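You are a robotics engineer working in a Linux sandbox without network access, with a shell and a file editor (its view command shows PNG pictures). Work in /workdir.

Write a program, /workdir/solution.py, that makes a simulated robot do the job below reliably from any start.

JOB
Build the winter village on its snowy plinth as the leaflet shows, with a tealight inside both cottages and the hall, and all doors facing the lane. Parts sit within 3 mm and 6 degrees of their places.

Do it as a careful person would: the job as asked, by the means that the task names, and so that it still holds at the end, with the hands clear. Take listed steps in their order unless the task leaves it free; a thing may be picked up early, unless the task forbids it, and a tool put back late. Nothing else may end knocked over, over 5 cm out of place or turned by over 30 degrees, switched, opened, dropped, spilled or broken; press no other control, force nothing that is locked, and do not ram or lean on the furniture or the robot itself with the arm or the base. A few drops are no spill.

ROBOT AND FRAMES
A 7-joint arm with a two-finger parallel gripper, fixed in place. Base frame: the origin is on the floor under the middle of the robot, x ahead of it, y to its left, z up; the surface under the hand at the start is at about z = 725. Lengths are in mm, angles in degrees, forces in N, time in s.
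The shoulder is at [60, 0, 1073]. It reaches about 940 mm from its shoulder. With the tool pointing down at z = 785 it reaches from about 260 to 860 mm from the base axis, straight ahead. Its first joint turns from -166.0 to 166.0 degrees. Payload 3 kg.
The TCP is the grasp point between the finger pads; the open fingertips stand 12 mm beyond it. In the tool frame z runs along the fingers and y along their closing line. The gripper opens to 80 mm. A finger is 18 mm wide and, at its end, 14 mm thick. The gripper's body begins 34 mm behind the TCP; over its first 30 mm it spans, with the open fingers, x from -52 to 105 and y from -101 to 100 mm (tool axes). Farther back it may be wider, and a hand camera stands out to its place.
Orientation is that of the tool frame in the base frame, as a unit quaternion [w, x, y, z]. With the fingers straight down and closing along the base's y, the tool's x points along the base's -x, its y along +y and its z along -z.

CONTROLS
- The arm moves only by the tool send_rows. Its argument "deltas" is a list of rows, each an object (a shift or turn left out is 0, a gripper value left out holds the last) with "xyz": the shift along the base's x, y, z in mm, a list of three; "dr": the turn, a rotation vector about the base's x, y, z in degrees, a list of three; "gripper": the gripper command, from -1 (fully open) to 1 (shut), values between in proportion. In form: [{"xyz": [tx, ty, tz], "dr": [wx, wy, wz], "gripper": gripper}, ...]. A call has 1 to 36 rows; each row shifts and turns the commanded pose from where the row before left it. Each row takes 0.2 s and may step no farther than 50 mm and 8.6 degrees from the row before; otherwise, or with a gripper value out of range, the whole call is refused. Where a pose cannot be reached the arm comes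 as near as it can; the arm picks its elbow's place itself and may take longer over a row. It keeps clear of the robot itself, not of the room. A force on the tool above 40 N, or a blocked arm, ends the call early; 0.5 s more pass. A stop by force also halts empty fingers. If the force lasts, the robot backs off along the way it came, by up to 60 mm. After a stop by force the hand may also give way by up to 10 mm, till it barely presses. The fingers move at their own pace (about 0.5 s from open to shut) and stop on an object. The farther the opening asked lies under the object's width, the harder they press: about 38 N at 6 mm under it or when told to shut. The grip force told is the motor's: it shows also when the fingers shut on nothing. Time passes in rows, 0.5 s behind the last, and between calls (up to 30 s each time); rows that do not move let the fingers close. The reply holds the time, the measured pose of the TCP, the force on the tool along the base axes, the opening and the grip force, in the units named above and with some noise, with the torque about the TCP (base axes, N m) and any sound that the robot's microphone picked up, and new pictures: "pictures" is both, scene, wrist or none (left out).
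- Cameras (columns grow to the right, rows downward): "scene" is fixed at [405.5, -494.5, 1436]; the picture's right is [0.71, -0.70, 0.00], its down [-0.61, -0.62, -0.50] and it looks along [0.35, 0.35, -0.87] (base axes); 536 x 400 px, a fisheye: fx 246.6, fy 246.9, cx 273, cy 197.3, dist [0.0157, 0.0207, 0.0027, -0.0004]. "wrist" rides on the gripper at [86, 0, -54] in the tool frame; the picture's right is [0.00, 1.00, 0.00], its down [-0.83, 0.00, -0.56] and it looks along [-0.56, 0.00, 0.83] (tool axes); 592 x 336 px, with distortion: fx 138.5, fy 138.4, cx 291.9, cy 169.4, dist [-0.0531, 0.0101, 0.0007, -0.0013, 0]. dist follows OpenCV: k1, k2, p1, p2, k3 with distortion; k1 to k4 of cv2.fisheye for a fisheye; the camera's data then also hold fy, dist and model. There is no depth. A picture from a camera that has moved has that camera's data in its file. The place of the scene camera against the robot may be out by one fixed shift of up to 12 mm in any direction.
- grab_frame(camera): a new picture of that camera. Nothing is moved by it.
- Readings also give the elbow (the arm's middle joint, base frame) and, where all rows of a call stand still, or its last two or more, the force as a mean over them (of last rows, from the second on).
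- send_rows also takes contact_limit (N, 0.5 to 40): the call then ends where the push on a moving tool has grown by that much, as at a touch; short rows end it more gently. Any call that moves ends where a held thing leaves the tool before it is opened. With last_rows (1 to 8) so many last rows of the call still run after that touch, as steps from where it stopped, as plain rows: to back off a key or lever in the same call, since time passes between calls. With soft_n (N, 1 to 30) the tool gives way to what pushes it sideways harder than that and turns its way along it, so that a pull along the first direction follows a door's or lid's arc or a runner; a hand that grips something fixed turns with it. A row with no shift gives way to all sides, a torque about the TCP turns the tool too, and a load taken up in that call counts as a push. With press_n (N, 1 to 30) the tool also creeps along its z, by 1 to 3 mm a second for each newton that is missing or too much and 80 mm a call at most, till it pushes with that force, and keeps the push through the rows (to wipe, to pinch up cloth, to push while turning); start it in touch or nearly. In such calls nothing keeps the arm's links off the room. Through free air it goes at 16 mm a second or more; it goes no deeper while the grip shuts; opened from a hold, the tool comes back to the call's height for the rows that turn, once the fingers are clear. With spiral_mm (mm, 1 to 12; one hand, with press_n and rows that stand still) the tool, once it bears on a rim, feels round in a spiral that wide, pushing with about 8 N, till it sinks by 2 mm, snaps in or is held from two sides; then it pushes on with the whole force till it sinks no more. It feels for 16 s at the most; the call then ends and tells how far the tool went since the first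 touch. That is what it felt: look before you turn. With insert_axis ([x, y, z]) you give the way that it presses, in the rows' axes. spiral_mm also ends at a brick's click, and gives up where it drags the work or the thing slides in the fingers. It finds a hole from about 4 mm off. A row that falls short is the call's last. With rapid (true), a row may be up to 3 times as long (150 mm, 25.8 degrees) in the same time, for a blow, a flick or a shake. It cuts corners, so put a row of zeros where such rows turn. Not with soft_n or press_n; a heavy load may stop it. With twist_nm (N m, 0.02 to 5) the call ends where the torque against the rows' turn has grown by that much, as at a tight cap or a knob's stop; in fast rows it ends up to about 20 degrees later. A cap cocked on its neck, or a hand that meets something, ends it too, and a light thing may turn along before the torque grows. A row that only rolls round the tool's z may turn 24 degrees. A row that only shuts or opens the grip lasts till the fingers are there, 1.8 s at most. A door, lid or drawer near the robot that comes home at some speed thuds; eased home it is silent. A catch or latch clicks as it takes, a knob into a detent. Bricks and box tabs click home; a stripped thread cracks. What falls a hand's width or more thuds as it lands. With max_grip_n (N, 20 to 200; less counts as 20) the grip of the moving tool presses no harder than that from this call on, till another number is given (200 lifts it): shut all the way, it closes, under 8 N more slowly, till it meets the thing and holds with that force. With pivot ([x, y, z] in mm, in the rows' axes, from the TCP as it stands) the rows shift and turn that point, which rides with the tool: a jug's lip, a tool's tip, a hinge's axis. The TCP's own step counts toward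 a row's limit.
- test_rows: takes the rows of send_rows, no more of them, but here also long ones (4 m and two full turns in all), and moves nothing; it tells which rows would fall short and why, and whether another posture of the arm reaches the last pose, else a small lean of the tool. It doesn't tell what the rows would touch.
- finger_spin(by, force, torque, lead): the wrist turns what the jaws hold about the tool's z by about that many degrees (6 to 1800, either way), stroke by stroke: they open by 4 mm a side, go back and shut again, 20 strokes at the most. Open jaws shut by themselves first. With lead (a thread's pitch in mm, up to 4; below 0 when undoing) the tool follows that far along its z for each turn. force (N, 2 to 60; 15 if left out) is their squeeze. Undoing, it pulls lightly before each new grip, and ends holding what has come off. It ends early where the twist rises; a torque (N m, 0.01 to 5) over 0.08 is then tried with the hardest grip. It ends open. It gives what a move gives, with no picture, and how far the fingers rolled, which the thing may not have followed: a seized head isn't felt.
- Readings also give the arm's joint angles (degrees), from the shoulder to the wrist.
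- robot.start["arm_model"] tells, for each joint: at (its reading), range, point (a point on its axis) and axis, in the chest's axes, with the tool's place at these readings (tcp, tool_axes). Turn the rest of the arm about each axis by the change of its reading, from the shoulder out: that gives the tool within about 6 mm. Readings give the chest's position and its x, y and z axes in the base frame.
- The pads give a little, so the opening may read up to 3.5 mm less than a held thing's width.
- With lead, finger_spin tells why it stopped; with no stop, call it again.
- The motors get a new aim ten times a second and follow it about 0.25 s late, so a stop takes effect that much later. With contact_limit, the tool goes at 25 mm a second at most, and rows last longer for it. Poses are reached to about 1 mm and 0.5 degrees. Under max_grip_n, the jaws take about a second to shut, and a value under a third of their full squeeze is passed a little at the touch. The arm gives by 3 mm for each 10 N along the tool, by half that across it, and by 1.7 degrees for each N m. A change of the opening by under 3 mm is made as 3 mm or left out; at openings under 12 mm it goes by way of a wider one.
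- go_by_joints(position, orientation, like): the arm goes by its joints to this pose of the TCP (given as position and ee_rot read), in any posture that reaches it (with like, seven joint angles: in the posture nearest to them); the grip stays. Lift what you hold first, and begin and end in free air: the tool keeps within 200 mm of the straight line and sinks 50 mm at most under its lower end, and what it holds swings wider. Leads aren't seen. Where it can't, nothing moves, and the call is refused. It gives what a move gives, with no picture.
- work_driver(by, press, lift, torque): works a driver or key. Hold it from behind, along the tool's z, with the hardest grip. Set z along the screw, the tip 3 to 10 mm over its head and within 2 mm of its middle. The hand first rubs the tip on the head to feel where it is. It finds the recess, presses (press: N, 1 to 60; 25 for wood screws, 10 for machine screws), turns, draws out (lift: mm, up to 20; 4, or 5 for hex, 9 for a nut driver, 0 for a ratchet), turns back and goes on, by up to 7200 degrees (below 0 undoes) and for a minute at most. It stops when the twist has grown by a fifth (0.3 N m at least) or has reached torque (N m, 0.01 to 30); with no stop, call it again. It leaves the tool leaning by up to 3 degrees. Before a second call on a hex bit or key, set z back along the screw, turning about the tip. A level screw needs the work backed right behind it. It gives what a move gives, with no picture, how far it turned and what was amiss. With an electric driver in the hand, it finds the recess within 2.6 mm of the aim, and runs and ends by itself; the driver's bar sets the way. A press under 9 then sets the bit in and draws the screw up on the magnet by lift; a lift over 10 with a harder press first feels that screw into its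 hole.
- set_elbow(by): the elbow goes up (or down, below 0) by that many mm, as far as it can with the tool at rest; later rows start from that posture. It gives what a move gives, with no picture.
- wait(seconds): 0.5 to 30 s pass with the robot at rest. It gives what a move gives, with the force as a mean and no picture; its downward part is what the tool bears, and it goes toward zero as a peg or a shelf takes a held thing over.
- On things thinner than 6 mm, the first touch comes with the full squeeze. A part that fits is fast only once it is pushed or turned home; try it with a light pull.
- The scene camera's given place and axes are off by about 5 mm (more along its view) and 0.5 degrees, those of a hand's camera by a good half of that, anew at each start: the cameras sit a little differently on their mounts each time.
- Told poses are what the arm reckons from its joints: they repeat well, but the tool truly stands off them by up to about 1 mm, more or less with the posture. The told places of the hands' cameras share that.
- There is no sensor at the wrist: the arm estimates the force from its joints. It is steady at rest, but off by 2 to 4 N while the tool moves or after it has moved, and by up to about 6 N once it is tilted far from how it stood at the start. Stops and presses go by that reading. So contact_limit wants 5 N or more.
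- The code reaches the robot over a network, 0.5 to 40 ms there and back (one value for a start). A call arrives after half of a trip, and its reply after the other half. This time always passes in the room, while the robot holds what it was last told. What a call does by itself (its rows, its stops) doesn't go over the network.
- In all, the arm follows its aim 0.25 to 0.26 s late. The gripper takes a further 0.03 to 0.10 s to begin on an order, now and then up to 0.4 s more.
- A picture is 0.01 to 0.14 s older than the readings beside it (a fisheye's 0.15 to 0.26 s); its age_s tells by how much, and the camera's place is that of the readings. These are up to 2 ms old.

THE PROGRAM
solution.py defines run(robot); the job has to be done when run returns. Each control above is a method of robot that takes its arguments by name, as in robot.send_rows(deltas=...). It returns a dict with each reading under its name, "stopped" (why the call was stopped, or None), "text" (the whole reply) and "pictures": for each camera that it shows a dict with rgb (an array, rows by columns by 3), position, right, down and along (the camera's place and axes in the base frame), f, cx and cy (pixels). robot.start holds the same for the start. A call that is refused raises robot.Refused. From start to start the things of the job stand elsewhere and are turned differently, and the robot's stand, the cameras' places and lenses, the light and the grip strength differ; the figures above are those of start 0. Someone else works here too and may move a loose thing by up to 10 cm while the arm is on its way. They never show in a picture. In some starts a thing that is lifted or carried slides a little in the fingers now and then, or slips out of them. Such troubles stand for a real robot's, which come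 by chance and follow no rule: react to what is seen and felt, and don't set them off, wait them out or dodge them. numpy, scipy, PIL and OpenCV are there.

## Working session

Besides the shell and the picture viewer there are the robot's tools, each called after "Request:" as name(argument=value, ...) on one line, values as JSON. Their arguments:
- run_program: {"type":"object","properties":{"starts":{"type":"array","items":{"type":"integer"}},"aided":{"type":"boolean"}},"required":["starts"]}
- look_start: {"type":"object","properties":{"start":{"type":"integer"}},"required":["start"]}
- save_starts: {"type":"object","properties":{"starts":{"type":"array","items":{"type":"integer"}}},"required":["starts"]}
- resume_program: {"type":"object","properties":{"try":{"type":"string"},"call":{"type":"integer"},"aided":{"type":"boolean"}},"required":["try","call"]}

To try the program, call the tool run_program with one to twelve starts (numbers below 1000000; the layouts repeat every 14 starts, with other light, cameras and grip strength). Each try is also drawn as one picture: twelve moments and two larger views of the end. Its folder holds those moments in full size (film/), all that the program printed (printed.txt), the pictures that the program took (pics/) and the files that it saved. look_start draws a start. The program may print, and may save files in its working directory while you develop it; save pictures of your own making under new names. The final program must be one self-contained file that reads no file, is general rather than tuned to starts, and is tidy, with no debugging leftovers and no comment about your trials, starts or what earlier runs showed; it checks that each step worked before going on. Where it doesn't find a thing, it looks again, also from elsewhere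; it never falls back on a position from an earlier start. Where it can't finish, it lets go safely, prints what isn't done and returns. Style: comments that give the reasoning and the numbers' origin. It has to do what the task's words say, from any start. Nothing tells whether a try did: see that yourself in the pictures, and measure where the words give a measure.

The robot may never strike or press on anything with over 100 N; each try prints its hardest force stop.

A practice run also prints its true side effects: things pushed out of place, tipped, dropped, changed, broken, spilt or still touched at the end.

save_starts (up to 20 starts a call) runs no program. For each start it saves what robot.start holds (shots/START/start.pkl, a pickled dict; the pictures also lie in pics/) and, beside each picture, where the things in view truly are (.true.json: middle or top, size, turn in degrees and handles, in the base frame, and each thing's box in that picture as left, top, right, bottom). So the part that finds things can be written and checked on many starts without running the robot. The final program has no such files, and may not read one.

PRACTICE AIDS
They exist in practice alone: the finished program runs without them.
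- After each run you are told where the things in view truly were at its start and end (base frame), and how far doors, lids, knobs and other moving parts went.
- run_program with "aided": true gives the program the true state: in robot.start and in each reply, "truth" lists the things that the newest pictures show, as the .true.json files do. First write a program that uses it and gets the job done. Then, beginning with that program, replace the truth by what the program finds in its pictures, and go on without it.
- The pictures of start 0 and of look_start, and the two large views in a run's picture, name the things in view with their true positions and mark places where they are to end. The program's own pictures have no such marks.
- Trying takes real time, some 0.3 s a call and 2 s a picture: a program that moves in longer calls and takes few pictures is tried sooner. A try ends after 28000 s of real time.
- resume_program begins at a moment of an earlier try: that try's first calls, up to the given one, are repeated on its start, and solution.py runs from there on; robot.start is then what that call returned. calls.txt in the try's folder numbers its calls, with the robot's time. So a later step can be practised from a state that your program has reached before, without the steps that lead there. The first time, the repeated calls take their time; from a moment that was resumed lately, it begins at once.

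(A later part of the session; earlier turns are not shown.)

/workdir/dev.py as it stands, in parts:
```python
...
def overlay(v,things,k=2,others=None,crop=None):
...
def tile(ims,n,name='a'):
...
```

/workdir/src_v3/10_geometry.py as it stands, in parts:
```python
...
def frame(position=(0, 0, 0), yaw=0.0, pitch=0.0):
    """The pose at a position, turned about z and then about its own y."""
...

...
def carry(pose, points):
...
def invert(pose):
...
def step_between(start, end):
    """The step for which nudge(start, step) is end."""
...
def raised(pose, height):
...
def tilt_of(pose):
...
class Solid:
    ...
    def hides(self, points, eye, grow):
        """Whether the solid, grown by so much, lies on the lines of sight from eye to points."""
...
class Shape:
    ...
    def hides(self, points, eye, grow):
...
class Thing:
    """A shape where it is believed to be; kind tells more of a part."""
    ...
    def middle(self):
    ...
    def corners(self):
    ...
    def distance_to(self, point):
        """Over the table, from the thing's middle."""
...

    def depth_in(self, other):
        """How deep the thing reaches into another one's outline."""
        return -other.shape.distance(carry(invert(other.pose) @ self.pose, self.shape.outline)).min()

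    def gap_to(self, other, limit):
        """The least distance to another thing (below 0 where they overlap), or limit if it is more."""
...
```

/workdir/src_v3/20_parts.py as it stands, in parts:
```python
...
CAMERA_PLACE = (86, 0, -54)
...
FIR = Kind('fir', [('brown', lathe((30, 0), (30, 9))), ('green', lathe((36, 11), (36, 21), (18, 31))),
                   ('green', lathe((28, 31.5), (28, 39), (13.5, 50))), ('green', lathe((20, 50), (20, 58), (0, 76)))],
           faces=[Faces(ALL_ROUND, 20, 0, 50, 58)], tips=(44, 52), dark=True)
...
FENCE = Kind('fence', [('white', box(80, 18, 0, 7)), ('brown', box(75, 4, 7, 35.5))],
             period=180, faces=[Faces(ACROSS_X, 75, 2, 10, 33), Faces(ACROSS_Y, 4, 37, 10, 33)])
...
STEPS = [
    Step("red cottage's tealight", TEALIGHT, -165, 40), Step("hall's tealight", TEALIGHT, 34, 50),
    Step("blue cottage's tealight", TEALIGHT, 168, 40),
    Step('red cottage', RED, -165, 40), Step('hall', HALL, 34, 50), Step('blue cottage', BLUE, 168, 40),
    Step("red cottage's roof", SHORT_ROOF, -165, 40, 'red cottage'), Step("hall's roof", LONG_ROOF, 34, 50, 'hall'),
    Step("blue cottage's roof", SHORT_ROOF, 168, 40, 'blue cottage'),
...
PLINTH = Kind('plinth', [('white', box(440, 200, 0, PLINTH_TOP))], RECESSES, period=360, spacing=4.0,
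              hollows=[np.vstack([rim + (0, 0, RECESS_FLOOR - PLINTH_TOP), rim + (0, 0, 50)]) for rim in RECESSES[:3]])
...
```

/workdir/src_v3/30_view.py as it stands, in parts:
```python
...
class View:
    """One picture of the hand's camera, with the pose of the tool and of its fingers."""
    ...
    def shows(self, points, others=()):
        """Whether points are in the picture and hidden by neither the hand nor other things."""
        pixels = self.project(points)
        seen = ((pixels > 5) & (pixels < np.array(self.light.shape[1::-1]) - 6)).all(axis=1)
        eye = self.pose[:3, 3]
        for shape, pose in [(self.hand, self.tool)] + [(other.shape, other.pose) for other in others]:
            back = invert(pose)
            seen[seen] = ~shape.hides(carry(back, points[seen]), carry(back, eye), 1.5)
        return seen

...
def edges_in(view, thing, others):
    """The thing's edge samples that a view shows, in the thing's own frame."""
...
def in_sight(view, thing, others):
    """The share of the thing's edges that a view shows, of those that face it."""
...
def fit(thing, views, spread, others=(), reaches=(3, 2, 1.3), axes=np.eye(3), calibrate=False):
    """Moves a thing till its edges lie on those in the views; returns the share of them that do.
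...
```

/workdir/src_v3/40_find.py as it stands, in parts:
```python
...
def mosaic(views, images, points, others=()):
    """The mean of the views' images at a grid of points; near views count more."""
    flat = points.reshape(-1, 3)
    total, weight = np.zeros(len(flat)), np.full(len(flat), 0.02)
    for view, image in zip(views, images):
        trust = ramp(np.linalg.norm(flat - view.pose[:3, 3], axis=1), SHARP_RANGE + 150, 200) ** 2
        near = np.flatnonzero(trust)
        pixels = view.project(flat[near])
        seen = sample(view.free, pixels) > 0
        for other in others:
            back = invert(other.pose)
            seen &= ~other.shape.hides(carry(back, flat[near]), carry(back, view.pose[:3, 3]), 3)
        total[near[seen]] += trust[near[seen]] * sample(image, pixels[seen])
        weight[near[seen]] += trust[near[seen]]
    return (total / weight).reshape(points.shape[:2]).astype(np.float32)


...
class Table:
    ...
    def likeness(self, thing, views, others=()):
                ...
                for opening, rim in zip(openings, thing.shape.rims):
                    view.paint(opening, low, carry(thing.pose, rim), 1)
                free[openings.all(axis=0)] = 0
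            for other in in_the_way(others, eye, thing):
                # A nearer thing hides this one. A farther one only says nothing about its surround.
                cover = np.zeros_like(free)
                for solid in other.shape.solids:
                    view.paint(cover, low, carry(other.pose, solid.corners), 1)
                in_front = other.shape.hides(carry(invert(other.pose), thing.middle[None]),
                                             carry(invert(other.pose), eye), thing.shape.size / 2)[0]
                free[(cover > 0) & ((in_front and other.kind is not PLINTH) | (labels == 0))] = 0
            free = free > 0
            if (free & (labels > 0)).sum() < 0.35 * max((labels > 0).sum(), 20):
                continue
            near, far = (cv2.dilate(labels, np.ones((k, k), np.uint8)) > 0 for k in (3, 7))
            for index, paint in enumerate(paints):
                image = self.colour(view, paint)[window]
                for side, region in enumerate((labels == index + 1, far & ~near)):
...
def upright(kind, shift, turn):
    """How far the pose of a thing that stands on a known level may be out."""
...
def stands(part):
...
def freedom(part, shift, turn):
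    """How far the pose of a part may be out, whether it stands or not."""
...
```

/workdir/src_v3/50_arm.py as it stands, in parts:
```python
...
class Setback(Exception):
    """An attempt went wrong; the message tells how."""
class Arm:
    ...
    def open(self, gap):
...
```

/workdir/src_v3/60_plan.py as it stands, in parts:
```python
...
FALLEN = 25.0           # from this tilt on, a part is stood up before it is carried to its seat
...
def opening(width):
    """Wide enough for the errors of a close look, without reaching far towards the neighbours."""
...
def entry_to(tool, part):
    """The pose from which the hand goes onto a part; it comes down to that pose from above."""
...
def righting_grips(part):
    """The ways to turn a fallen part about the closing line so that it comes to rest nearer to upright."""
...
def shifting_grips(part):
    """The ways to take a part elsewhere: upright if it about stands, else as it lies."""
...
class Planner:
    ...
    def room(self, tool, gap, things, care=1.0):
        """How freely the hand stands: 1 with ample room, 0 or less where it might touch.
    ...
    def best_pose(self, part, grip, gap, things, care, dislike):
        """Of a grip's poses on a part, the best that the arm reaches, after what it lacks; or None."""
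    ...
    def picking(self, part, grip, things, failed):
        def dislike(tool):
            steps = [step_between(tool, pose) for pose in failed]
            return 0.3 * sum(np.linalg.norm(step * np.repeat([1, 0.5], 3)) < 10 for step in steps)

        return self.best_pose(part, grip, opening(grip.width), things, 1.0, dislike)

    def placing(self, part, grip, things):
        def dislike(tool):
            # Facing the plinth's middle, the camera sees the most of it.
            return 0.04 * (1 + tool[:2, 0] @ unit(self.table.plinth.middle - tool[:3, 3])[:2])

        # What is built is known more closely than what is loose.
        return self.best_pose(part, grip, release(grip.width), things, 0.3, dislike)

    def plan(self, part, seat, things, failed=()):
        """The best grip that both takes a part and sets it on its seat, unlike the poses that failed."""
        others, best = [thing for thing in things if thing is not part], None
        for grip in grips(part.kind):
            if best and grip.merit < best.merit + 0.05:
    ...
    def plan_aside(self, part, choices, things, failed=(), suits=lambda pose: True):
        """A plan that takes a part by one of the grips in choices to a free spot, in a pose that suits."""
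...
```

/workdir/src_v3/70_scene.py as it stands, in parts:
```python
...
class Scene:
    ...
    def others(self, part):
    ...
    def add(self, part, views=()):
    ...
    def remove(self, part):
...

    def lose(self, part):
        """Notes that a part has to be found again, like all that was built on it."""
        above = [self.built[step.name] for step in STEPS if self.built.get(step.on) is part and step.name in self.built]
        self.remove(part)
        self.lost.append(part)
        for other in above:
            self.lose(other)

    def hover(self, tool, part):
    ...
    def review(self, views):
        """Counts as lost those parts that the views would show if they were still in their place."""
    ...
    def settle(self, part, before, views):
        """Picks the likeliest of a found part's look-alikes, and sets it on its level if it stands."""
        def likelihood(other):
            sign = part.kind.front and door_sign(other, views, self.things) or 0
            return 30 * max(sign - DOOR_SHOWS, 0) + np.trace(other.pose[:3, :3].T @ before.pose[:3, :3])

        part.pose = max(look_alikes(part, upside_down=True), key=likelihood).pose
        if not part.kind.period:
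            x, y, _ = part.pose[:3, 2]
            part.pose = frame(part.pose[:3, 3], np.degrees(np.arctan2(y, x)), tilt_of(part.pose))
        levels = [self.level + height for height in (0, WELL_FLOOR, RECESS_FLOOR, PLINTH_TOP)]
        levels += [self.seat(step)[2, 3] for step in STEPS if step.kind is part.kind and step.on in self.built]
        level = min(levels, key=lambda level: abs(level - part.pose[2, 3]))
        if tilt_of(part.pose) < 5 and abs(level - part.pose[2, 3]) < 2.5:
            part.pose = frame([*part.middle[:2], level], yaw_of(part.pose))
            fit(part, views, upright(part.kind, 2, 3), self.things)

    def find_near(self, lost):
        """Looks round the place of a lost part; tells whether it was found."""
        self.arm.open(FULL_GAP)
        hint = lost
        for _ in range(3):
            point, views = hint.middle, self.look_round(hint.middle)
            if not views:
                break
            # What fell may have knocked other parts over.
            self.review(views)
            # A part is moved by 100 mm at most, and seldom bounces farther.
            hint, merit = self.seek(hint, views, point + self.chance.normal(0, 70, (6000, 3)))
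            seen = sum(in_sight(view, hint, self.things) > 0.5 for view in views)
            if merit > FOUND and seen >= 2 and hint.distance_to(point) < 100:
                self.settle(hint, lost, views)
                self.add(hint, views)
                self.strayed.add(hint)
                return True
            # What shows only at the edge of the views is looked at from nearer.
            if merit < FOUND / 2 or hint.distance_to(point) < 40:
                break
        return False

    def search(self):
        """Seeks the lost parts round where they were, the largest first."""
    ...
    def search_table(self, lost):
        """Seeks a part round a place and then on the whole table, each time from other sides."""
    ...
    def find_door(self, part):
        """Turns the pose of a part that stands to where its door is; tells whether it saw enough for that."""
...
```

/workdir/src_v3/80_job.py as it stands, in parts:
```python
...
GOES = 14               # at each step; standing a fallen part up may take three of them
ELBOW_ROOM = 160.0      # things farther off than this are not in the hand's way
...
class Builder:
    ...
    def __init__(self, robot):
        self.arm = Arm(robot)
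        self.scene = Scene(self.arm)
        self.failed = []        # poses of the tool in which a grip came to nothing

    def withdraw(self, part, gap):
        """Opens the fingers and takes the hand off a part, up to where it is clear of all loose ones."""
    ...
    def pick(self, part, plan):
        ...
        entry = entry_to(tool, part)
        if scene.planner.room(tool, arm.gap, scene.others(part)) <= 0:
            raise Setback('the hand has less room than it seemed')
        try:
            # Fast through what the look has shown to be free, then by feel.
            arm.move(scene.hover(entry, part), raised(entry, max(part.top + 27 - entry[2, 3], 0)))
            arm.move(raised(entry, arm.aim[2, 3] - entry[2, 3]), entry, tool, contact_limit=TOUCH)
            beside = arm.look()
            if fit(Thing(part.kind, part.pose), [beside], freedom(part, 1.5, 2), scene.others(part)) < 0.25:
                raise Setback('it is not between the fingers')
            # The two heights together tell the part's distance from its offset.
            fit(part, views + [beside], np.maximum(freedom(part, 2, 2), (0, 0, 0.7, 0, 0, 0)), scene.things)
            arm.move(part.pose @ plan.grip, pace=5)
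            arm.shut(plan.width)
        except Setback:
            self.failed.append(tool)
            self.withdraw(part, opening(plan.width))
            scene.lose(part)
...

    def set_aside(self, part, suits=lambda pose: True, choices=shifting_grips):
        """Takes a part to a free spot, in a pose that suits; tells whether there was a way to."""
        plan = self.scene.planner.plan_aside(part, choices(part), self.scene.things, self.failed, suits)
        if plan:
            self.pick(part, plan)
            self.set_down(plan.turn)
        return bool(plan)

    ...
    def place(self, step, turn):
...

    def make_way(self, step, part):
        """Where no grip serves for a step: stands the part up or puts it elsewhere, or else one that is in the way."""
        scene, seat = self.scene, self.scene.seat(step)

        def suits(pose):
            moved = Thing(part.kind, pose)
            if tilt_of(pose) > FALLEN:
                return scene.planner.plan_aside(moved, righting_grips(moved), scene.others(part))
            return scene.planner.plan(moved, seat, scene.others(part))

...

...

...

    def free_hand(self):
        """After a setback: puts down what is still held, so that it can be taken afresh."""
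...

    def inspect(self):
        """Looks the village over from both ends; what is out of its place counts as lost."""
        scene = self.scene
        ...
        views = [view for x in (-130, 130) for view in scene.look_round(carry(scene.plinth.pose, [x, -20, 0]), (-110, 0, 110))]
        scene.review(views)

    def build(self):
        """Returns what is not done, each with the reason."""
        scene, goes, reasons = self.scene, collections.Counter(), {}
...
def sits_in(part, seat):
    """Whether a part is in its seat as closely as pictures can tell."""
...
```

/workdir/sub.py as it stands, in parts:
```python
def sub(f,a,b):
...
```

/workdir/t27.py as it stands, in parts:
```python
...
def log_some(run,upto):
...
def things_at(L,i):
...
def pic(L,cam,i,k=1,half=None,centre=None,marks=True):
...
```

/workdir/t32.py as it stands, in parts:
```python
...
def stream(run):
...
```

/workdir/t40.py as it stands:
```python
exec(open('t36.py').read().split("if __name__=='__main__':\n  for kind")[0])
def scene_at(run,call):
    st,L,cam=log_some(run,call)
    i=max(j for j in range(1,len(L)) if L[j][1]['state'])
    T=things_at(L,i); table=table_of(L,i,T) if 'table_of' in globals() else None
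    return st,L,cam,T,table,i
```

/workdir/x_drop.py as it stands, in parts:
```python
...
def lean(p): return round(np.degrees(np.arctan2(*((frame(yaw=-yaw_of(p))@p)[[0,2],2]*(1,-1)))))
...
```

View /workdir/v/a.png

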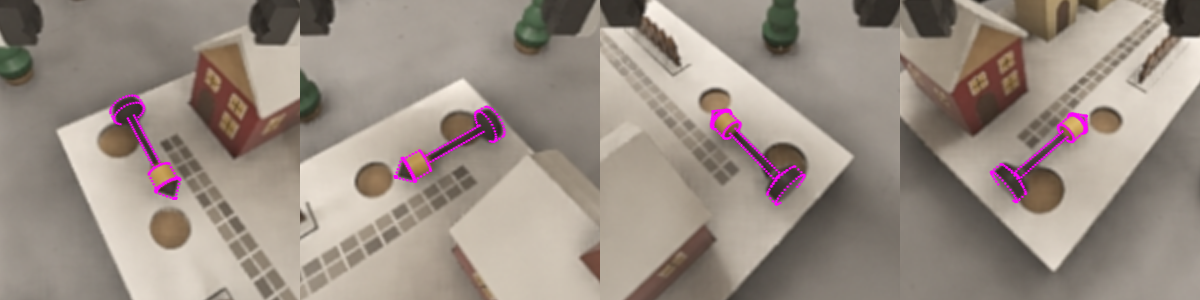

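```bash
cd /workdir && python t27.py 024_start30 1050 1066 t | cut -c1-190; cp v/a.png v/b.png; python t27.py 024_start30 1122 1130 t | cut -c1-190;  python t27.py 024_start30 1158 1168 t | cut -c1-190; python - <<'E'
import sys; sys.argv=['x']
exec(open('/workdir/t40.py').read())
st,L,cam=log_some('024_start30',1170)
P=[i for i in list(range(1050,1066))+list(range(1122,1130))+list(range(1158,1168)) if L[i][2]['pictures']]; print(P)
tile([pic(L,cam,i,2,75) for i in P],4)
E
```

```text
1050 send 1 PIC  1958.6 [606.0, -116.6, 785.4] 30 [-0.7, -0.9, 0.9] 32.0 0.1 
1051 send 1   1959.4 [606.0, -116.6, 785.4] 30 [-0.9, -0.6, 1.0] 32.0 0.1 
1052 send 1   1960.3 [606.0, -116.6, 785.4] 30 [-0.8, -0.8, 0.9] 19.8 23.4 
1053 send 1 PIC  1961.0 [606.0, -116.6, 785.4] 30 [-0.7, -0.9, 1.0] 19.8 22.8 
1054 send 9   1963.8 [590.3, -267.7, 800.0] 61 [0.0, 1.4, -0.8] 19.8 23.0 
1055 send 9   1966.3 [476.1, -273.1, 845.5] 112 [1.5, -1.1, -1.6] 19.8 22.9 
1056 send 1   1967.0 [478.1, -273.7, 827.5] 112 [1.3, 1.7, 11.4] 20.0 22.7 
1057 send 1 PIC  1967.7 [478.0, -274.1, 827.5] 112 [1.5, 1.2, 12.9] 20.0 22.8 
1058 send 2   1969.2 [481.8, -275.9, 826.2] 112 [0.7, -0.4, 1.0] 20.0 22.9 stopped in row 2: the force on the tool passed its limit at 
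1059 send 9   1972.0 [616.8, -276.4, 832.7] 112 [-1.3, -0.2, -0.2] 20.0 23.0 
1060 send 1   1972.7 [616.1, -277.5, 832.7] 112 [-0.9, -0.5, -0.3] 20.0 23.1 
1061 send 1 PIC  1973.4 [616.1, -277.3, 832.6] 112 [-1.0, -0.5, -0.4] 20.0 22.8 
1062 send 23  6.0 1978.4 [616.5, -277.6, 782.8] 112 [-0.8, -0.1, 0.4] 20.0 22.9 stopped in row 22: the force on the tool changed by as much 
1063 send 1   1979.1 [616.5, -277.6, 782.7] 112 [-0.6, -0.3, -0.6] 32.0 0.1 
1064 send 5   1980.6 [616.0, -277.2, 859.8] 112 [-0.9, -1.1, -1.2] 32.0 0.1 
1065 send 1   1981.8 [616.1, -277.2, 860.2] 112 [-0.1, -0.3, -0.9] 80.0 0.1 
1066 send 7   1983.7 [616.2, -276.6, 869.2] 144 [-0.4, -0.8, -1.0] 80.0 0.1 
1122 send 1 PIC  2079.9 [634.0, -213.2, 833.1] 22 [1.4, -1.0, -0.4] 32.0 0.2 
1123 send 2   2080.9 [634.2, -213.0, 828.3] 22 [-0.7, -2.4, 1.1] 32.0 0.0 
1124 send 3  6.0 2083.5 [634.5, -213.4, 784.9] 22 [1.0, -0.8, -0.2] 32.0 0.1 
1125 send 1 PIC  2084.2 [634.4, -213.4, 784.9] 22 [1.2, -0.7, -0.3] 32.0 0.0 
1126 send 1   2085.0 [634.5, -213.4, 784.9] 22 [1.2, -0.7, -0.2] 32.0 0.1 
1127 send 1   2085.9 [634.5, -213.5, 785.7] 22 [1.2, -1.1, 1.4] 19.8 23.1 
1128 send 1 PIC  2086.6 [634.5, -213.5, 785.7] 22 [1.2, -1.2, 1.6] 19.8 22.8 
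1129 send 9   2089.5 [633.4, -382.7, 800.3] 57 [0.3, -0.7, 0.2] 0.0 18.1 stopped in row 9: the held thing left the tool; the commande
1130 send 1   2090.4 [633.5, -382.6, 800.3] 57 [0.6, -0.7, 0.1] 32.0 0.0 
1158 send 1   2138.6 [630.5, -317.9, 785.6] 14 [-0.1, -0.8, -0.2] 19.8 23.0 
1159 send 1 PIC  2139.3 [630.5, -317.9, 785.6] 14 [-0.3, -0.9, -0.3] 19.8 22.9 
1160 send 9   2142.0 [676.9, -356.8, 799.9] 56 [0.0, -1.0, -1.7] 19.8 22.9 
1161 send 9   2144.6 [475.9, -273.1, 845.3] 112 [0.2, -0.7, -0.3] 19.8 22.9 
1162 go_b 0   2145.7 [476.2, -272.6, 844.9] 112 [-0.3, -0.7, -0.1] 19.8 22.8 
1163 go_b 0   2146.7 [476.3, -272.8, 845.0] 112 [-0.5, -0.5, -1.2] 19.8 23.3 
1164 go_b 0   2147.7 [476.2, -272.9, 844.9] 112 [0.8, -0.8, -1.3] 19.8 23.0 
1165 send 1   2148.4 [478.2, -273.2, 827.9] 112 [1.3, 1.4, 14.1] 20.0 23.6 
1166 send 1 PIC  2149.1 [478.2, -273.4, 827.7] 112 [1.5, 0.7, 12.9] 20.0 22.7 
1167 send 9   2152.1 [615.6, -276.2, 827.4] 112 [-1.5, -1.3, 0.3] 20.0 22.7 
1168 send 1   2152.8 [615.8, -276.2, 832.7] 112 [-0.1, -1.2, -2.1] 20.0 23.6 
[1050, 1053, 1057, 1061, 1122, 1125, 1128, 1159, 1166]
```

View /workdir/v/a.png

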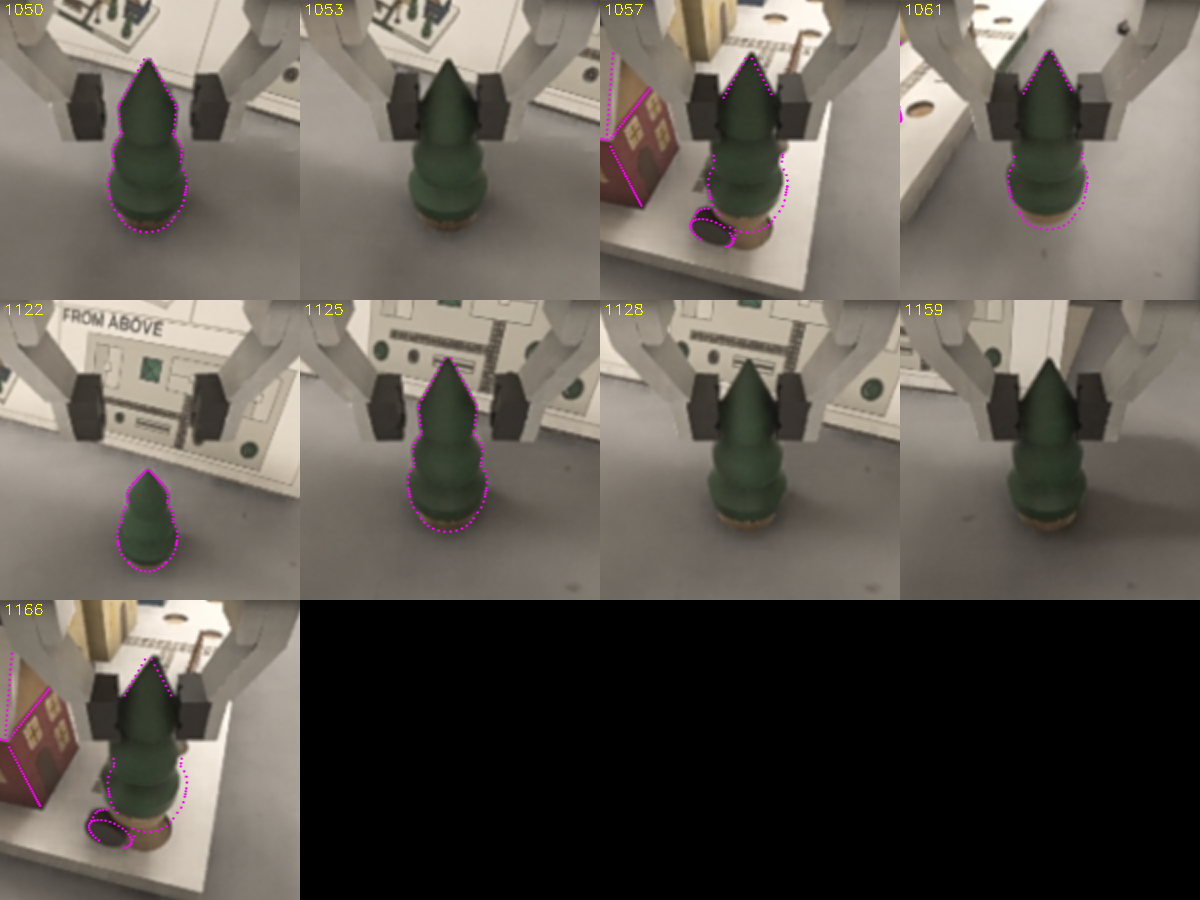

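```bash
cd /workdir && python t27.py 024_start32 604 682 t | cut -c1-170 | awk '($1>606 && $1<617) || ($1>670 && $1<682)'; python - <<'E'
import sys; sys.argv=['x']
exec(open('/workdir/t40.py').read())
st,L,cam=log_some('024_start32',722)
P=[i for i in list(range(608,617))+list(range(638,647))+list(range(668,684))+list(range(705,721)) if L[i][2]['pictures']]; print(P)
for i in P:
    T=things_at(L,i); v=View(cam,L[i][2])
    for t in T:
        if t.kind is FIR and not stands(t): print(i,len(edges_in(v,t,T)),round(fit(Thing(FIR,t.pose),[v],freedom(t,1.5,2),T),2), lean(v.tool))
tile([pic(L,cam,i,2,75) for i in P[:12]],4)
E
```

```text
607 go_b 0   1007.4 [599.0, -428.8, 833.4] 157 [0.8, -0.1, -0.4] 79.8 0.1 
608 go_b 0   1008.4 [598.9, -428.8, 832.7] 157 [0.3, 0.0, -0.9] 79.8 0.0 
609 go_b 0   1009.5 [598.2, -428.5, 832.7] 157 [-0.5, -0.8, -0.4] 79.8 0.0 
610 send 1   1010.2 [598.2, -428.6, 832.8] 157 [-0.4, -0.7, -0.5] 79.8 0.0 
611 send 1   1011.5 [598.9, -428.1, 833.2] 157 [-0.3, -0.6, 0.0] 32.1 0.0 
612 send 1 PIC  1012.3 [598.8, -428.1, 833.1] 157 [-0.3, -0.5, 0.0] 32.1 0.1 
613 send 2   1014.9 [598.7, -428.2, 790.4] 157 [-0.3, 0.3, -0.5] 32.1 0.1 
614 send 3  6.0 1017.6 [598.9, -428.7, 739.8] 157 [1.1, 0.4, -0.2] 32.1 0.1 
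615 send 1 PIC  1018.4 [598.8, -428.6, 739.8] 157 [1.1, 0.4, -0.4] 32.1 0.0 
616 send 1   1019.1 [598.8, -428.6, 739.8] 157 [1.1, 0.4, -0.4] 32.1 0.0 
671 send 1 PIC  1122.4 [597.3, -427.5, 743.8] -23 [0.5, -0.1, 0.6] 32.3 0.0 
672 send 1   1123.3 [597.3, -427.6, 743.8] -23 [0.5, -0.1, 0.6] 32.3 0.1 
673 send 1   1124.2 [597.3, -427.6, 743.8] -23 [0.5, -0.1, 0.5] 19.9 21.3 
674 send 1 PIC  1124.9 [597.3, -427.6, 743.8] -23 [0.5, -0.1, 0.5] 19.9 21.1 
675 send 11   1128.0 [511.9, -488.7, 763.3] 22 [2.7, 0.0, -0.6] 19.7 20.7 
676 go_b 0   1129.2 [511.3, -489.1, 763.0] 22 [1.0, -0.1, -0.7] 19.7 20.7 
677 go_b 0   1130.2 [511.1, -489.0, 763.4] 22 [1.2, -0.4, -1.2] 19.7 21.2 
678 go_b 0   1131.3 [511.4, -489.1, 763.5] 22 [0.3, -0.2, -1.1] 19.7 20.9 
679 go_b 0   1132.3 [511.0, -489.4, 763.2] 22 [1.2, 0.0, -0.2] 19.7 21.3 
680 send 1   1133.0 [511.1, -489.4, 763.3] 22 [1.3, -0.1, -0.3] 19.7 21.0 
681 send 1 PIC  1133.8 [511.0, -489.3, 763.2] 22 [1.3, -0.1, -0.3] 19.7 20.6 
[612, 615, 642, 645, 668, 671, 674, 681, 705, 708, 711, 718]
612 91 0.0 0
615 0 0.0 0
642 90 0.0 0
645 0 0.0 0
668 86 0.0 24
671 36 0.0 24
705 135 0.0 -35
708 126 0.0 -35
```

View /workdir/v/a.png

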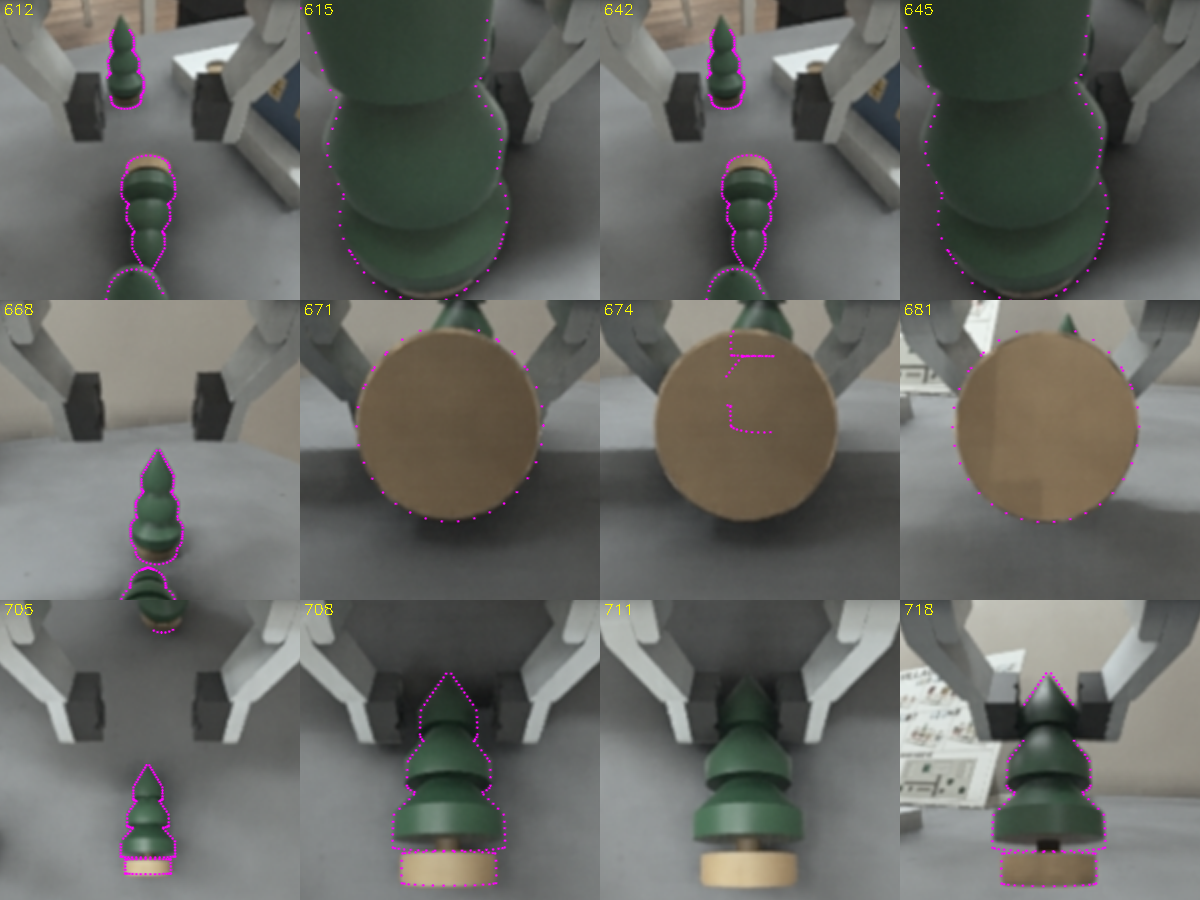

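```bash
cd /workdir && cat sub.py && python - <<'E'
from sub import sub
sub('60','''        def dislike(tool):
            steps = [step_between(tool, pose) for pose in failed]
            return 0.3 * sum(np.linalg.norm(step * np.repeat([1, 0.5], 3)) < 10 for step in steps)

        return self.best_pose(part, grip, opening(grip.width), things, 1.0, dislike)
''','''        def dislike(tool):
            # A pose that has failed is disliked, and so is one in which the camera cannot see the part.
            repeats = sum(np.linalg.norm(step_between(tool, pose) * np.repeat([1, 0.5], 3)) < 10 for pose in failed)
            return 0.3 * (repeats + any(thing.hides(tool[None, :3, 3], carry(tool, CAMERA_PLACE)) for thing in things))

        return self.best_pose(part, grip, opening(grip.width), things, 1.0, dislike)

    def blockers(self, part, choices, things):
        """The fewest things that would have to go for the hand to take a part by one of the grips in choices."""
        fixed, options = [self.table.plinth, *self.table.leaflet], []
        for grip in choices:
            for pose in grip.poses:
                tools, gap = (part.pose @ pose, entry_to(part.pose @ pose, part)), opening(grip.width)
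                if self.picking(part, grip._replace(poses=[pose]), fixed, ()):
                    options.append([thing for thing in things if thing is not part
                                    and min(self.room(tool, gap, [thing]) for tool in tools) <= 0])
        return min(options, key=len, default=[])
''')
sub('10','''    def depth_in(self, other):''','''    def hides(self, points, eye, grow=0):
        back = invert(self.pose)
        return self.shape.hides(carry(back, points), carry(back, eye), grow)

    def depth_in(self, other):''')
sub('30','''        eye = self.pose[:3, 3]
        for shape, pose in [(self.hand, self.tool)] + [(other.shape, other.pose) for other in others]:
            back = invert(pose)
            seen[seen] = ~shape.hides(carry(back, points[seen]), carry(back, eye), 1.5)
        return seen''','''        for other in (Thing(self.hand, self.tool), *others):
            seen[seen] = ~other.hides(points[seen], self.pose[:3, 3], 1.5)
        return seen''')
sub('40','''            back = invert(other.pose)
            seen &= ~other.shape.hides(carry(back, flat[near]), carry(back, view.pose[:3, 3]), 3)''','''            seen &= ~other.hides(flat[near], view.pose[:3, 3], 3)''')
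sub('40','''                in_front = other.shape.hides(carry(invert(other.pose), thing.middle[None]),
                                             carry(invert(other.pose), eye), thing.shape.size / 2)[0]''','''                in_front = other.hides(thing.middle[None], eye, thing.shape.size / 2)[0]''')
sub('70','''        above = [self.built[step.name] for step in STEPS if self.built.get(step.on) is part and step.name in self.built]
        self.remove(part)
        self.lost.append(part)
        for other in above:
            self.lose(other)
''','''        for other in self.stack(part):
            self.remove(other)
            self.lost.append(other)
''')
sub('70','''    def lose(self, part):''','''    def stack(self, part):
        """A part and what is built on it, from the top down."""
        above = [self.built[step.name] for step in STEPS if step.name in self.built and self.built.get(step.on) is part]
        return [other for upper in above for other in self.stack(upper)] + [part]

    def lose(self, part):''')
sub('70','''                self.settle(hint, lost, views)
                self.add(hint, views)
                self.strayed.add(hint)
                return True''','''                lost.pose = self.settle(hint, lost, views)
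                self.add(lost, views)
                self.strayed.add(lost)
                return True''')
sub('70','''        """Picks the likeliest of a found part's look-alikes, and sets it on its level if it stands."""''','''        """The pose of the likeliest of a found part's look-alikes, set on its level if it stands."""''')
sub('70','''            fit(part, views, upright(part.kind, 2, 3), self.things)

    def find_near''','''            fit(part, views, upright(part.kind, 2, 3), self.things)
        return part.pose

    def find_near''')
sub('80','''            if fit(Thing(part.kind, part.pose), [beside], freedom(part, 1.5, 2), scene.others(part)) < 0.25:
''','''            edges = fit(Thing(part.kind, part.pose), [beside], freedom(part, 1.5, 2), scene.others(part))
            if edges < 0.25 and in_sight(beside, part, scene.things) > 0.15:
''')
s=open('src/80_job.py').read()
a=s.index('    def make_way('); b=s.index('    def free_hand(')
s=s[:a]+'''    def shift(self, part, suits=lambda pose: True):
        """Stands a part up or puts it elsewhere, or else takes one thing out of the hand's way to it.

        That may be a built part: the fingers are too short to reach down beside a house.
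        """
        scene, self.buried = self.scene, None
        righting = righting_grips(part) if tilt_of(part.pose) > FALLEN else []
        if self.set_aside(part, righting) or self.set_aside(part, shifting_grips(part), suits):
            return True
        for blocker in scene.planner.blockers(part, righting + shifting_grips(part), scene.things):
            top, self.buried = scene.stack(blocker)[0], part
            if self.set_aside(top, shifting_grips(top), lambda pose: part.distance_to(pose[:3, 3]) > ELBOW_ROOM):
                return True
        self.buried = None
        return False

    def make_way(self, step, part):
        """Where no grip serves for a step: moves the part, or else a loose one that is near it or its seat."""
        scene, seat = self.scene, self.scene.seat(step)

        def suits(pose):
            moved = Thing(part.kind, pose)
            if tilt_of(pose) > FALLEN:
                return scene.planner.plan_aside(moved, righting_grips(moved), scene.others(part))
            return scene.planner.plan(moved, seat, scene.others(part))

        def distance(pose):
            return min(part.distance_to(pose[:3, 3]), np.linalg.norm(pose[:2, 3] - seat[:2, 3]))

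        near = sorted((other for other in scene.loose if other is not part and distance(other.pose) < ELBOW_ROOM),
                      key=lambda other: distance(other.pose))
        if not (self.shift(part, suits) or any(self.shift(other, lambda pose: distance(pose) > ELBOW_ROOM)
                                               for other in near)):
            scene.lose(part)
            raise Setback('the hand has no room or reach to take it')

    def go_at(self, step):
        """Takes a step, or else does one thing that it waits for."""
        scene, seat = self.scene, self.scene.seat(step)
        # A part that lies on the plinth or has fallen is used before it gets in the way.
        parts = [part for part in scene.loose if part.kind is step.kind]
        parts = sorted((part for part in parts if not stands(part) or part.bottom > scene.level + 5),
                       key=lambda part: part.distance_to(seat[:3, 3]))[:1] or parts
        in_seat = [other for other in scene.loose if other not in parts and other.gap_to(Thing(step.kind, seat), 3) < 3]
        if in_seat:
            if not self.shift(in_seat[0]):
                scene.lose(in_seat[0])
                raise Setback(f'the {in_seat[0].kind.name} lies in its seat')
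        elif not parts:
            if not scene.search_table(Thing(step.kind, seat)):
                raise Setback('it is not to be seen')
        elif step.kind.front and not FALLEN < tilt_of(parts[0].pose) < 180 - FALLEN and not scene.find_door(parts[0]):
            self.make_way(step, parts[0])
        elif sits_in(parts[0], seat):
            scene.remove(parts[0])
            scene.built[step.name] = parts[0]
        elif plans := [(plan, part) for part in parts if tilt_of(part.pose) <= FALLEN
                       and (plan := scene.planner.plan(part, seat, scene.things, self.failed))]:
            plan, part = max(plans, key=lambda entry: entry[0].merit)
            self.pick(part, plan)
            self.place(step, plan.turn)
        else:
            self.make_way(step, parts[0])

'''+s[b:]
open('src/80_job.py','w').write(s)
sub('80','''    def set_aside(self, part, suits=lambda pose: True, choices=shifting_grips):
        """Takes a part to a free spot, in a pose that suits; tells whether there was a way to."""
        plan = self.scene.planner.plan_aside(part, choices(part), self.scene.things, self.failed, suits)''','''    def set_aside(self, part, choices, suits=lambda pose: True):
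        """Takes a part by one of the grips in choices to a free spot, in a pose that suits; tells whether it could."""
        plan = self.scene.planner.plan_aside(part, choices, self.scene.things, self.failed, suits)''')
sub('80','''        self.failed = []        # poses of the tool in which a grip came to nothing
''','''        self.failed = []        # poses of the tool in which a grip came to nothing
        self.buried = None      # a part for whose sake others are being taken away
''')
E
grep -n "while goes" -A 22 src/80_job.py
```

```text
def sub(f,a,b):
    f=f if '/' in f or f.endswith('.py') else __import__('glob').glob(f'/workdir/src/{f}*')[0]
    s=open(f).read(); assert s.count(a)==1,(f,a[:60],s.count(a)); open(f,'w').write(s.replace(a,b))
239:        while goes[None] < 4:
240-            step = next((step for step in STEPS if step.name not in scene.built and goes[step.name] < GOES
241-                         and (step.on is None or step.on in scene.built)), None)
242-            name = step and step.name
243-            goes[name] += 1
244-            try:
245-                self.free_hand()
246-                scene.search()
247-                if step and (step.on is None or step.on in scene.built):
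248-                    self.go_at(step)
249-                elif not step:
250-                    self.inspect()
251-                    if not scene.lost:
252-                        break
253-            except Setback as setback:
254-                reasons[name] = str(setback)
255-        return {step.name: reasons.get(step.name, 'what it stands on is missing')
256-                for step in STEPS if step.name not in scene.built}
257-
258-
259-def sits_in(part, seat):
260-    """Whether a part is in its seat as closely as pictures can tell."""
261-    step, period = step_between(seat, part.pose), 360 if part.kind.front else part.kind.period
```

```bash
cd /workdir && python - <<'E'
from sub import sub
sub('80','''        scene, self.buried = self.scene, None
        righting = righting_grips(part) if tilt_of(part.pose) > FALLEN else []
        if self.set_aside(part, righting) or self.set_aside(part, shifting_grips(part), suits):
            return True
''','''        scene, righting = self.scene, righting_grips(part) if tilt_of(part.pose) > FALLEN else []
        if self.set_aside(part, righting) or self.set_aside(part, shifting_grips(part), suits):
            self.buried = None
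            return True
''')
s=open('src/80_job.py').read()
a=s.index('        while goes[None] < 4:'); b=s.index('def sits_in(')
s=s[:a]+'''        while goes[None] < GOES:
            task = None
            try:
                self.free_hand()
                scene.search()
                due = [step for step in STEPS if step.name not in scene.built and goes[step.name] < GOES
                       and (step.on is None or step.on in scene.built)]
                if self.buried in scene.loose and goes[self.buried] < GOES:
                    task = self.buried
                    self.shift(task)
                elif due:
                    task = due[0].name
                    self.go_at(due[0])
                elif self.inspect():
                    break
            except Setback as setback:
                reasons[task] = str(setback)
            goes[task] += 1
        return {step.name: reasons.get(step.name, reasons.get(None, 'what it stands on is missing'))
                for step in STEPS if step.name not in scene.built}


'''+s[b:]
open('src/80_job.py','w').write(s)
sub('80','''        """Looks the village over from both ends; what is out of its place counts as lost."""''','''        """Looks the village over from both ends; tells whether all that was built is still in its place."""''')
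sub('80','''        scene.review(views)

    def build''','''        scene.review(views)
        return not scene.lost

    def build''')
E
cat > t41.py <<'E'
exec(open('t40.py').read())
R=collections.defaultdict(list)
for run in A2[1:]:
    last=collections.deque(maxlen=6)
    for i,(n,k,r),cam in stream(run):
        if r['pictures']: last.append((i,k,r))
    V=[View(cam,r) for i,k,r in last]; T=[Thing(KINDS[n],p) for n,p in last[-1][1]['state']['things']]
    seen=Thing(PLINTH,T[0].pose); e=fit(seen,V,[2,2,.8,.1,.1,.4],T[1:],reaches=(4,2.5,1.5,1.3)); print(run,[i for i,_,_ in last],round(e,2),step_between(T[0].pose,seen.pose))
    for t in T[2:]:
        O=[o for o in T if o is not t]
        S=[v for v in V if np.linalg.norm(t.middle-v.pose[:3,3])<300 and in_sight(v,t,O)>.3]
        if not S: R[t.kind.name].append('unseen'); continue
        tr=Thing(t.kind,t.pose); e=fit(tr,S,[3,3,3,4,4,4],O,reaches=(4,3,2,1.3)); d=step_between(t.pose,tr.pose)
        R[t.kind.name].append(f'n{len(S)} e{e:.2f} xy{np.linalg.norm((tr.middle-t.middle)[:2]):.1f} z{(tr.middle-t.middle)[2]:.1f} t{tilt_of(tr.pose):.1f} y{d[5] if t.kind.period else 0:.1f}')
for k,v in R.items(): print(k,' | '.join(v))
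E
python t41.py 024_start32 024_start33 024_start38 023_start31
```

```text
024_start32 [812, 818, 822, 825, 829, 833] 0.96 [ 0.27  0.06 -0.2  -0.    0.06 -0.02]
024_start33 [924, 928, 932, 937, 941, 947] 0.98 [ 0.18  0.26 -0.07 -0.08  0.05  0.02]
024_start38 [813, 817, 821, 826, 830, 836] 0.99 [-0.1  -0.23 -0.19 -0.03 -0.03 -0.01]
023_start31 [857, 861, 866, 869, 874, 878] 0.98 [ 0.23  0.33 -0.63 -0.02  0.    0.05]
tealight unseen | unseen | unseen | unseen | unseen | unseen | unseen | unseen | unseen | unseen | unseen | unseen
red cottage unseen | unseen | unseen | unseen
hall unseen | unseen | unseen | unseen
blue cottage unseen | unseen | unseen | unseen
short roof n3 e0.77 xy0.7 z-0.1 t0.1 y-0.0 | n3 e0.70 xy0.3 z-0.1 t0.1 y-0.0 | n3 e0.75 xy0.4 z0.2 t0.3 y0.2 | n3 e0.71 xy0.3 z-0.1 t0.3 y0.2 | n3 e0.74 xy0.2 z0.2 t0.3 y0.2 | n3 e0.72 xy0.2 z0.2 t0.4 y0.2 | n3 e0.67 xy1.3 z-0.4 t0.3 y0.5 | n3 e0.57 xy0.6 z-0.8 t1.2 y-0.1
long roof n5 e0.66 xy0.4 z0.1 t0.2 y0.0 | n5 e0.64 xy0.5 z-0.0 t0.3 y0.1 | n5 e0.63 xy0.4 z0.4 t0.0 y-0.1 | n5 e0.70 xy0.4 z-0.1 t0.6 y0.1
tower n3 e0.82 xy0.3 z0.2 t0.5 y-0.5 | n3 e0.74 xy0.3 z1.8 t0.7 y-0.0 | n3 e0.79 xy0.1 z1.0 t0.3 y-0.3 | n4 e0.74 xy0.1 z0.8 t0.7 y0.3
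belfry unseen | unseen | unseen | unseen
spire n2 e0.73 xy0.3 z0.6 t0.3 y0.0 | n2 e0.57 xy0.2 z0.1 t0.2 y-0.1 | n2 e0.68 xy0.4 z0.3 t0.4 y0.3 | n1 e0.70 xy1.1 z-0.6 t0.6 y-0.4
fence n5 e0.62 xy0.9 z2.5 t1.7 y0.1 | n5 e0.65 xy0.9 z2.5 t0.9 y0.0 | n4 e0.49 xy0.3 z2.3 t1.0 y0.3 | n6 e0.48 xy0.2 z0.8 t1.0 y-0.2
lamp n3 e0.74 xy0.8 z0.3 t0.8 y0.0 | n4 e0.72 xy0.2 z-0.1 t0.4 y0.0 | n3 e0.77 xy0.1 z0.5 t1.0 y0.0 | n4 e0.71 xy0.4 z0.0 t0.4 y0.0 | n3 e0.67 xy0.4 z0.1 t1.1 y0.0 | n4 e0.75 xy0.5 z-0.1 t0.7 y0.0 | n3 e0.72 xy0.2 z-0.3 t0.5 y0.0 | n4 e0.70 xy0.2 z-0.4 t1.7 y0.0
fir n3 e0.99 xy0.4 z1.6 t0.4 y0.0 | n4 e0.85 xy1.1 z1.3 t0.1 y0.0 | n3 e0.92 xy0.9 z1.3 t0.3 y0.0 | n3 e0.96 xy0.6 z1.6 t0.4 y0.0 | n3 e0.92 xy0.9 z1.2 t0.1 y0.0 | n3 e0.91 xy0.3 z1.3 t0.2 y0.0 | n3 e0.98 xy0.9 z1.1 t0.8 y0.0 | n3 e0.87 xy1.5 z1.2 t0.8 y0.0 | n3 e0.93 xy1.2 z1.4 t0.1 y0.0 | n3 e0.99 xy0.3 z1.2 t0.5 y0.0 | n3 e0.77 xy1.0 z1.0 t0.4 y0.0 | n3 e0.88 xy0.7 z0.7 t0.2 y0.0
```

```bash
cd /workdir && cat > t42.py <<'E'
exec(open('t40.py').read())
R=collections.defaultdict(lambda:collections.defaultdict(list))
for run in A2[1:]:
    last=collections.deque(maxlen=6)
    for i,(n,k,r),cam in stream(run):
        if r['pictures']: last.append((i,k,r))
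    V=[View(cam,r) for i,k,r in last]; T=[Thing(KINDS[n],p) for n,p in last[-1][1]['state']['things']]
    for t in T[2:]:
        O=[o for o in T if o is not t]
        S=[v for v in V if np.linalg.norm(t.middle-v.pose[:3,3])<300 and in_sight(v,t,O)>.3]
        if not S: continue
        w=t.shape.solids[-1].corners if 'roof' in t.kind.name else t.shape.corners[t.shape.corners[:,2]<.1]
        wx,wy=np.ptp(w[:,0]),np.ptp(w[:,1])
        for name,off in (('ok',np.eye(4)),('up',frame([0,0,7])),('tx',frame([0,0,3.5],pitch=np.degrees(7/wx))),('ty',frame(yaw=90)@frame([0,0,3.5],pitch=np.degrees(7/wy))@frame(yaw=-90))):
            b=Thing(t.kind,t.pose@invert(off)); res=[]
            for z in (0,4):
                tr=Thing(t.kind,raised(b.pose,z)); e=fit(tr,S,[3,3,3,6,6,2],O,reaches=(5,4,3,2,1.3)); res.append((e,np.linalg.norm(tr.corners-b.corners,axis=1).max()))
            R[t.kind.name][name].append(f'{max(res)[1]:.1f}')
for k,v in R.items():
    print(k,' || '.join(n+' '+' '.join(x) for n,x in v.items()))
E
python t42.py 024_start32 024_start33 024_start38 023_start31
```

```text
short roof ok 0.7 0.4 0.6 0.5 0.6 0.6 1.6 1.0 || up 6.9 7.0 7.4 7.1 7.4 7.6 6.7 7.0 || tx 9.3 9.5 9.4 9.6 9.6 9.7 9.8 9.8 || ty 8.4 8.8 8.4 8.9 9.2 9.4 8.0 7.2
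long roof ok 0.4 0.7 0.6 0.9 || up 7.3 7.3 7.3 7.0 || tx 8.2 8.1 8.3 7.9 || ty 9.3 9.2 10.0 10.1
tower ok 0.9 2.6 1.2 1.3 || up 7.2 8.5 7.9 6.9 || tx 5.2 6.9 7.0 10.6 || ty 5.5 4.9 6.1 8.7
spire ok 0.8 0.4 0.6 1.6 || up 7.1 7.1 7.1 11.1 || tx 6.4 6.7 4.8 8.1 || ty 7.4 7.0 6.5 3.7
fence ok 3.7 3.0 3.3 1.9 || up 10.5 9.6 9.9 8.8 || tx 10.7 10.2 9.6 8.2 || ty 10.6 11.2 10.3 8.4
lamp ok 1.3 0.5 1.0 0.5 0.9 0.8 0.5 1.5 || up 7.4 6.9 7.6 7.1 7.4 7.0 6.8 7.0 || tx 3.6 10.1 3.4 6.4 4.6 7.2 5.5 5.5 || ty 4.5 7.0 4.4 10.3 3.6 7.0 5.8 3.9
fir ok 2.1 1.8 1.7 2.1 1.4 1.4 1.8 2.3 1.8 1.5 1.7 1.1 || up 8.5 8.4 8.3 8.5 8.0 8.2 8.2 8.3 8.3 8.1 7.9 7.7 || tx 11.2 7.3 7.1 17.7 9.9 11.6 17.5 7.5 16.8 8.4 15.9 18.0 || ty 17.5 10.0 8.5 17.1 7.3 7.9 16.3 16.4 8.1 6.8 10.3 17.7
```

```bash
cd /workdir && python - <<'E'
import sys; sys.argv=['x']
exec(open('/workdir/t40.py').read())
last=collections.deque(maxlen=6); fen=[]
for i,(n,k,r),cam in stream('024_start38'):
    if r['pictures']:
        last.append((i,k,r)); s=k['state']
        if s and s['hold'] and s['hold'][0]=='fence': fen.append((i,k,r))
V=[View(cam,r) for i,k,r in last]; T=[Thing(KINDS[n],p) for n,p in last[-1][1]['state']['things']]
f=[t for t in T if t.kind is FENCE][0]
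print([(t['name'],t.get('size')) for i,k,r in list(last)+fen for t in r['truth'] if 'fence' in t['name'] or 'fir' in t['name']][:5])
ims=[]
for v in V:
    if in_sight(v,f,T)>.3 and len(ims)<2:
        ims+=[overlay(v,[f],4,others=T,crop=(f.middle,38)),overlay(v,[],4,others=T,crop=(f.middle,38))]
tile(ims,4)
E
```

```text
[('green wooden fir', [36.0, 36.0, 75.0]), ('green wooden fir', [36.0, 36.0, 75.0]), ('green wooden fir', [36.0, 36.0, 75.0]), ('green wooden fir', [36.0, 36.0, 75.0]), ('green wooden fir', [36.0, 36.0, 75.0])]
```

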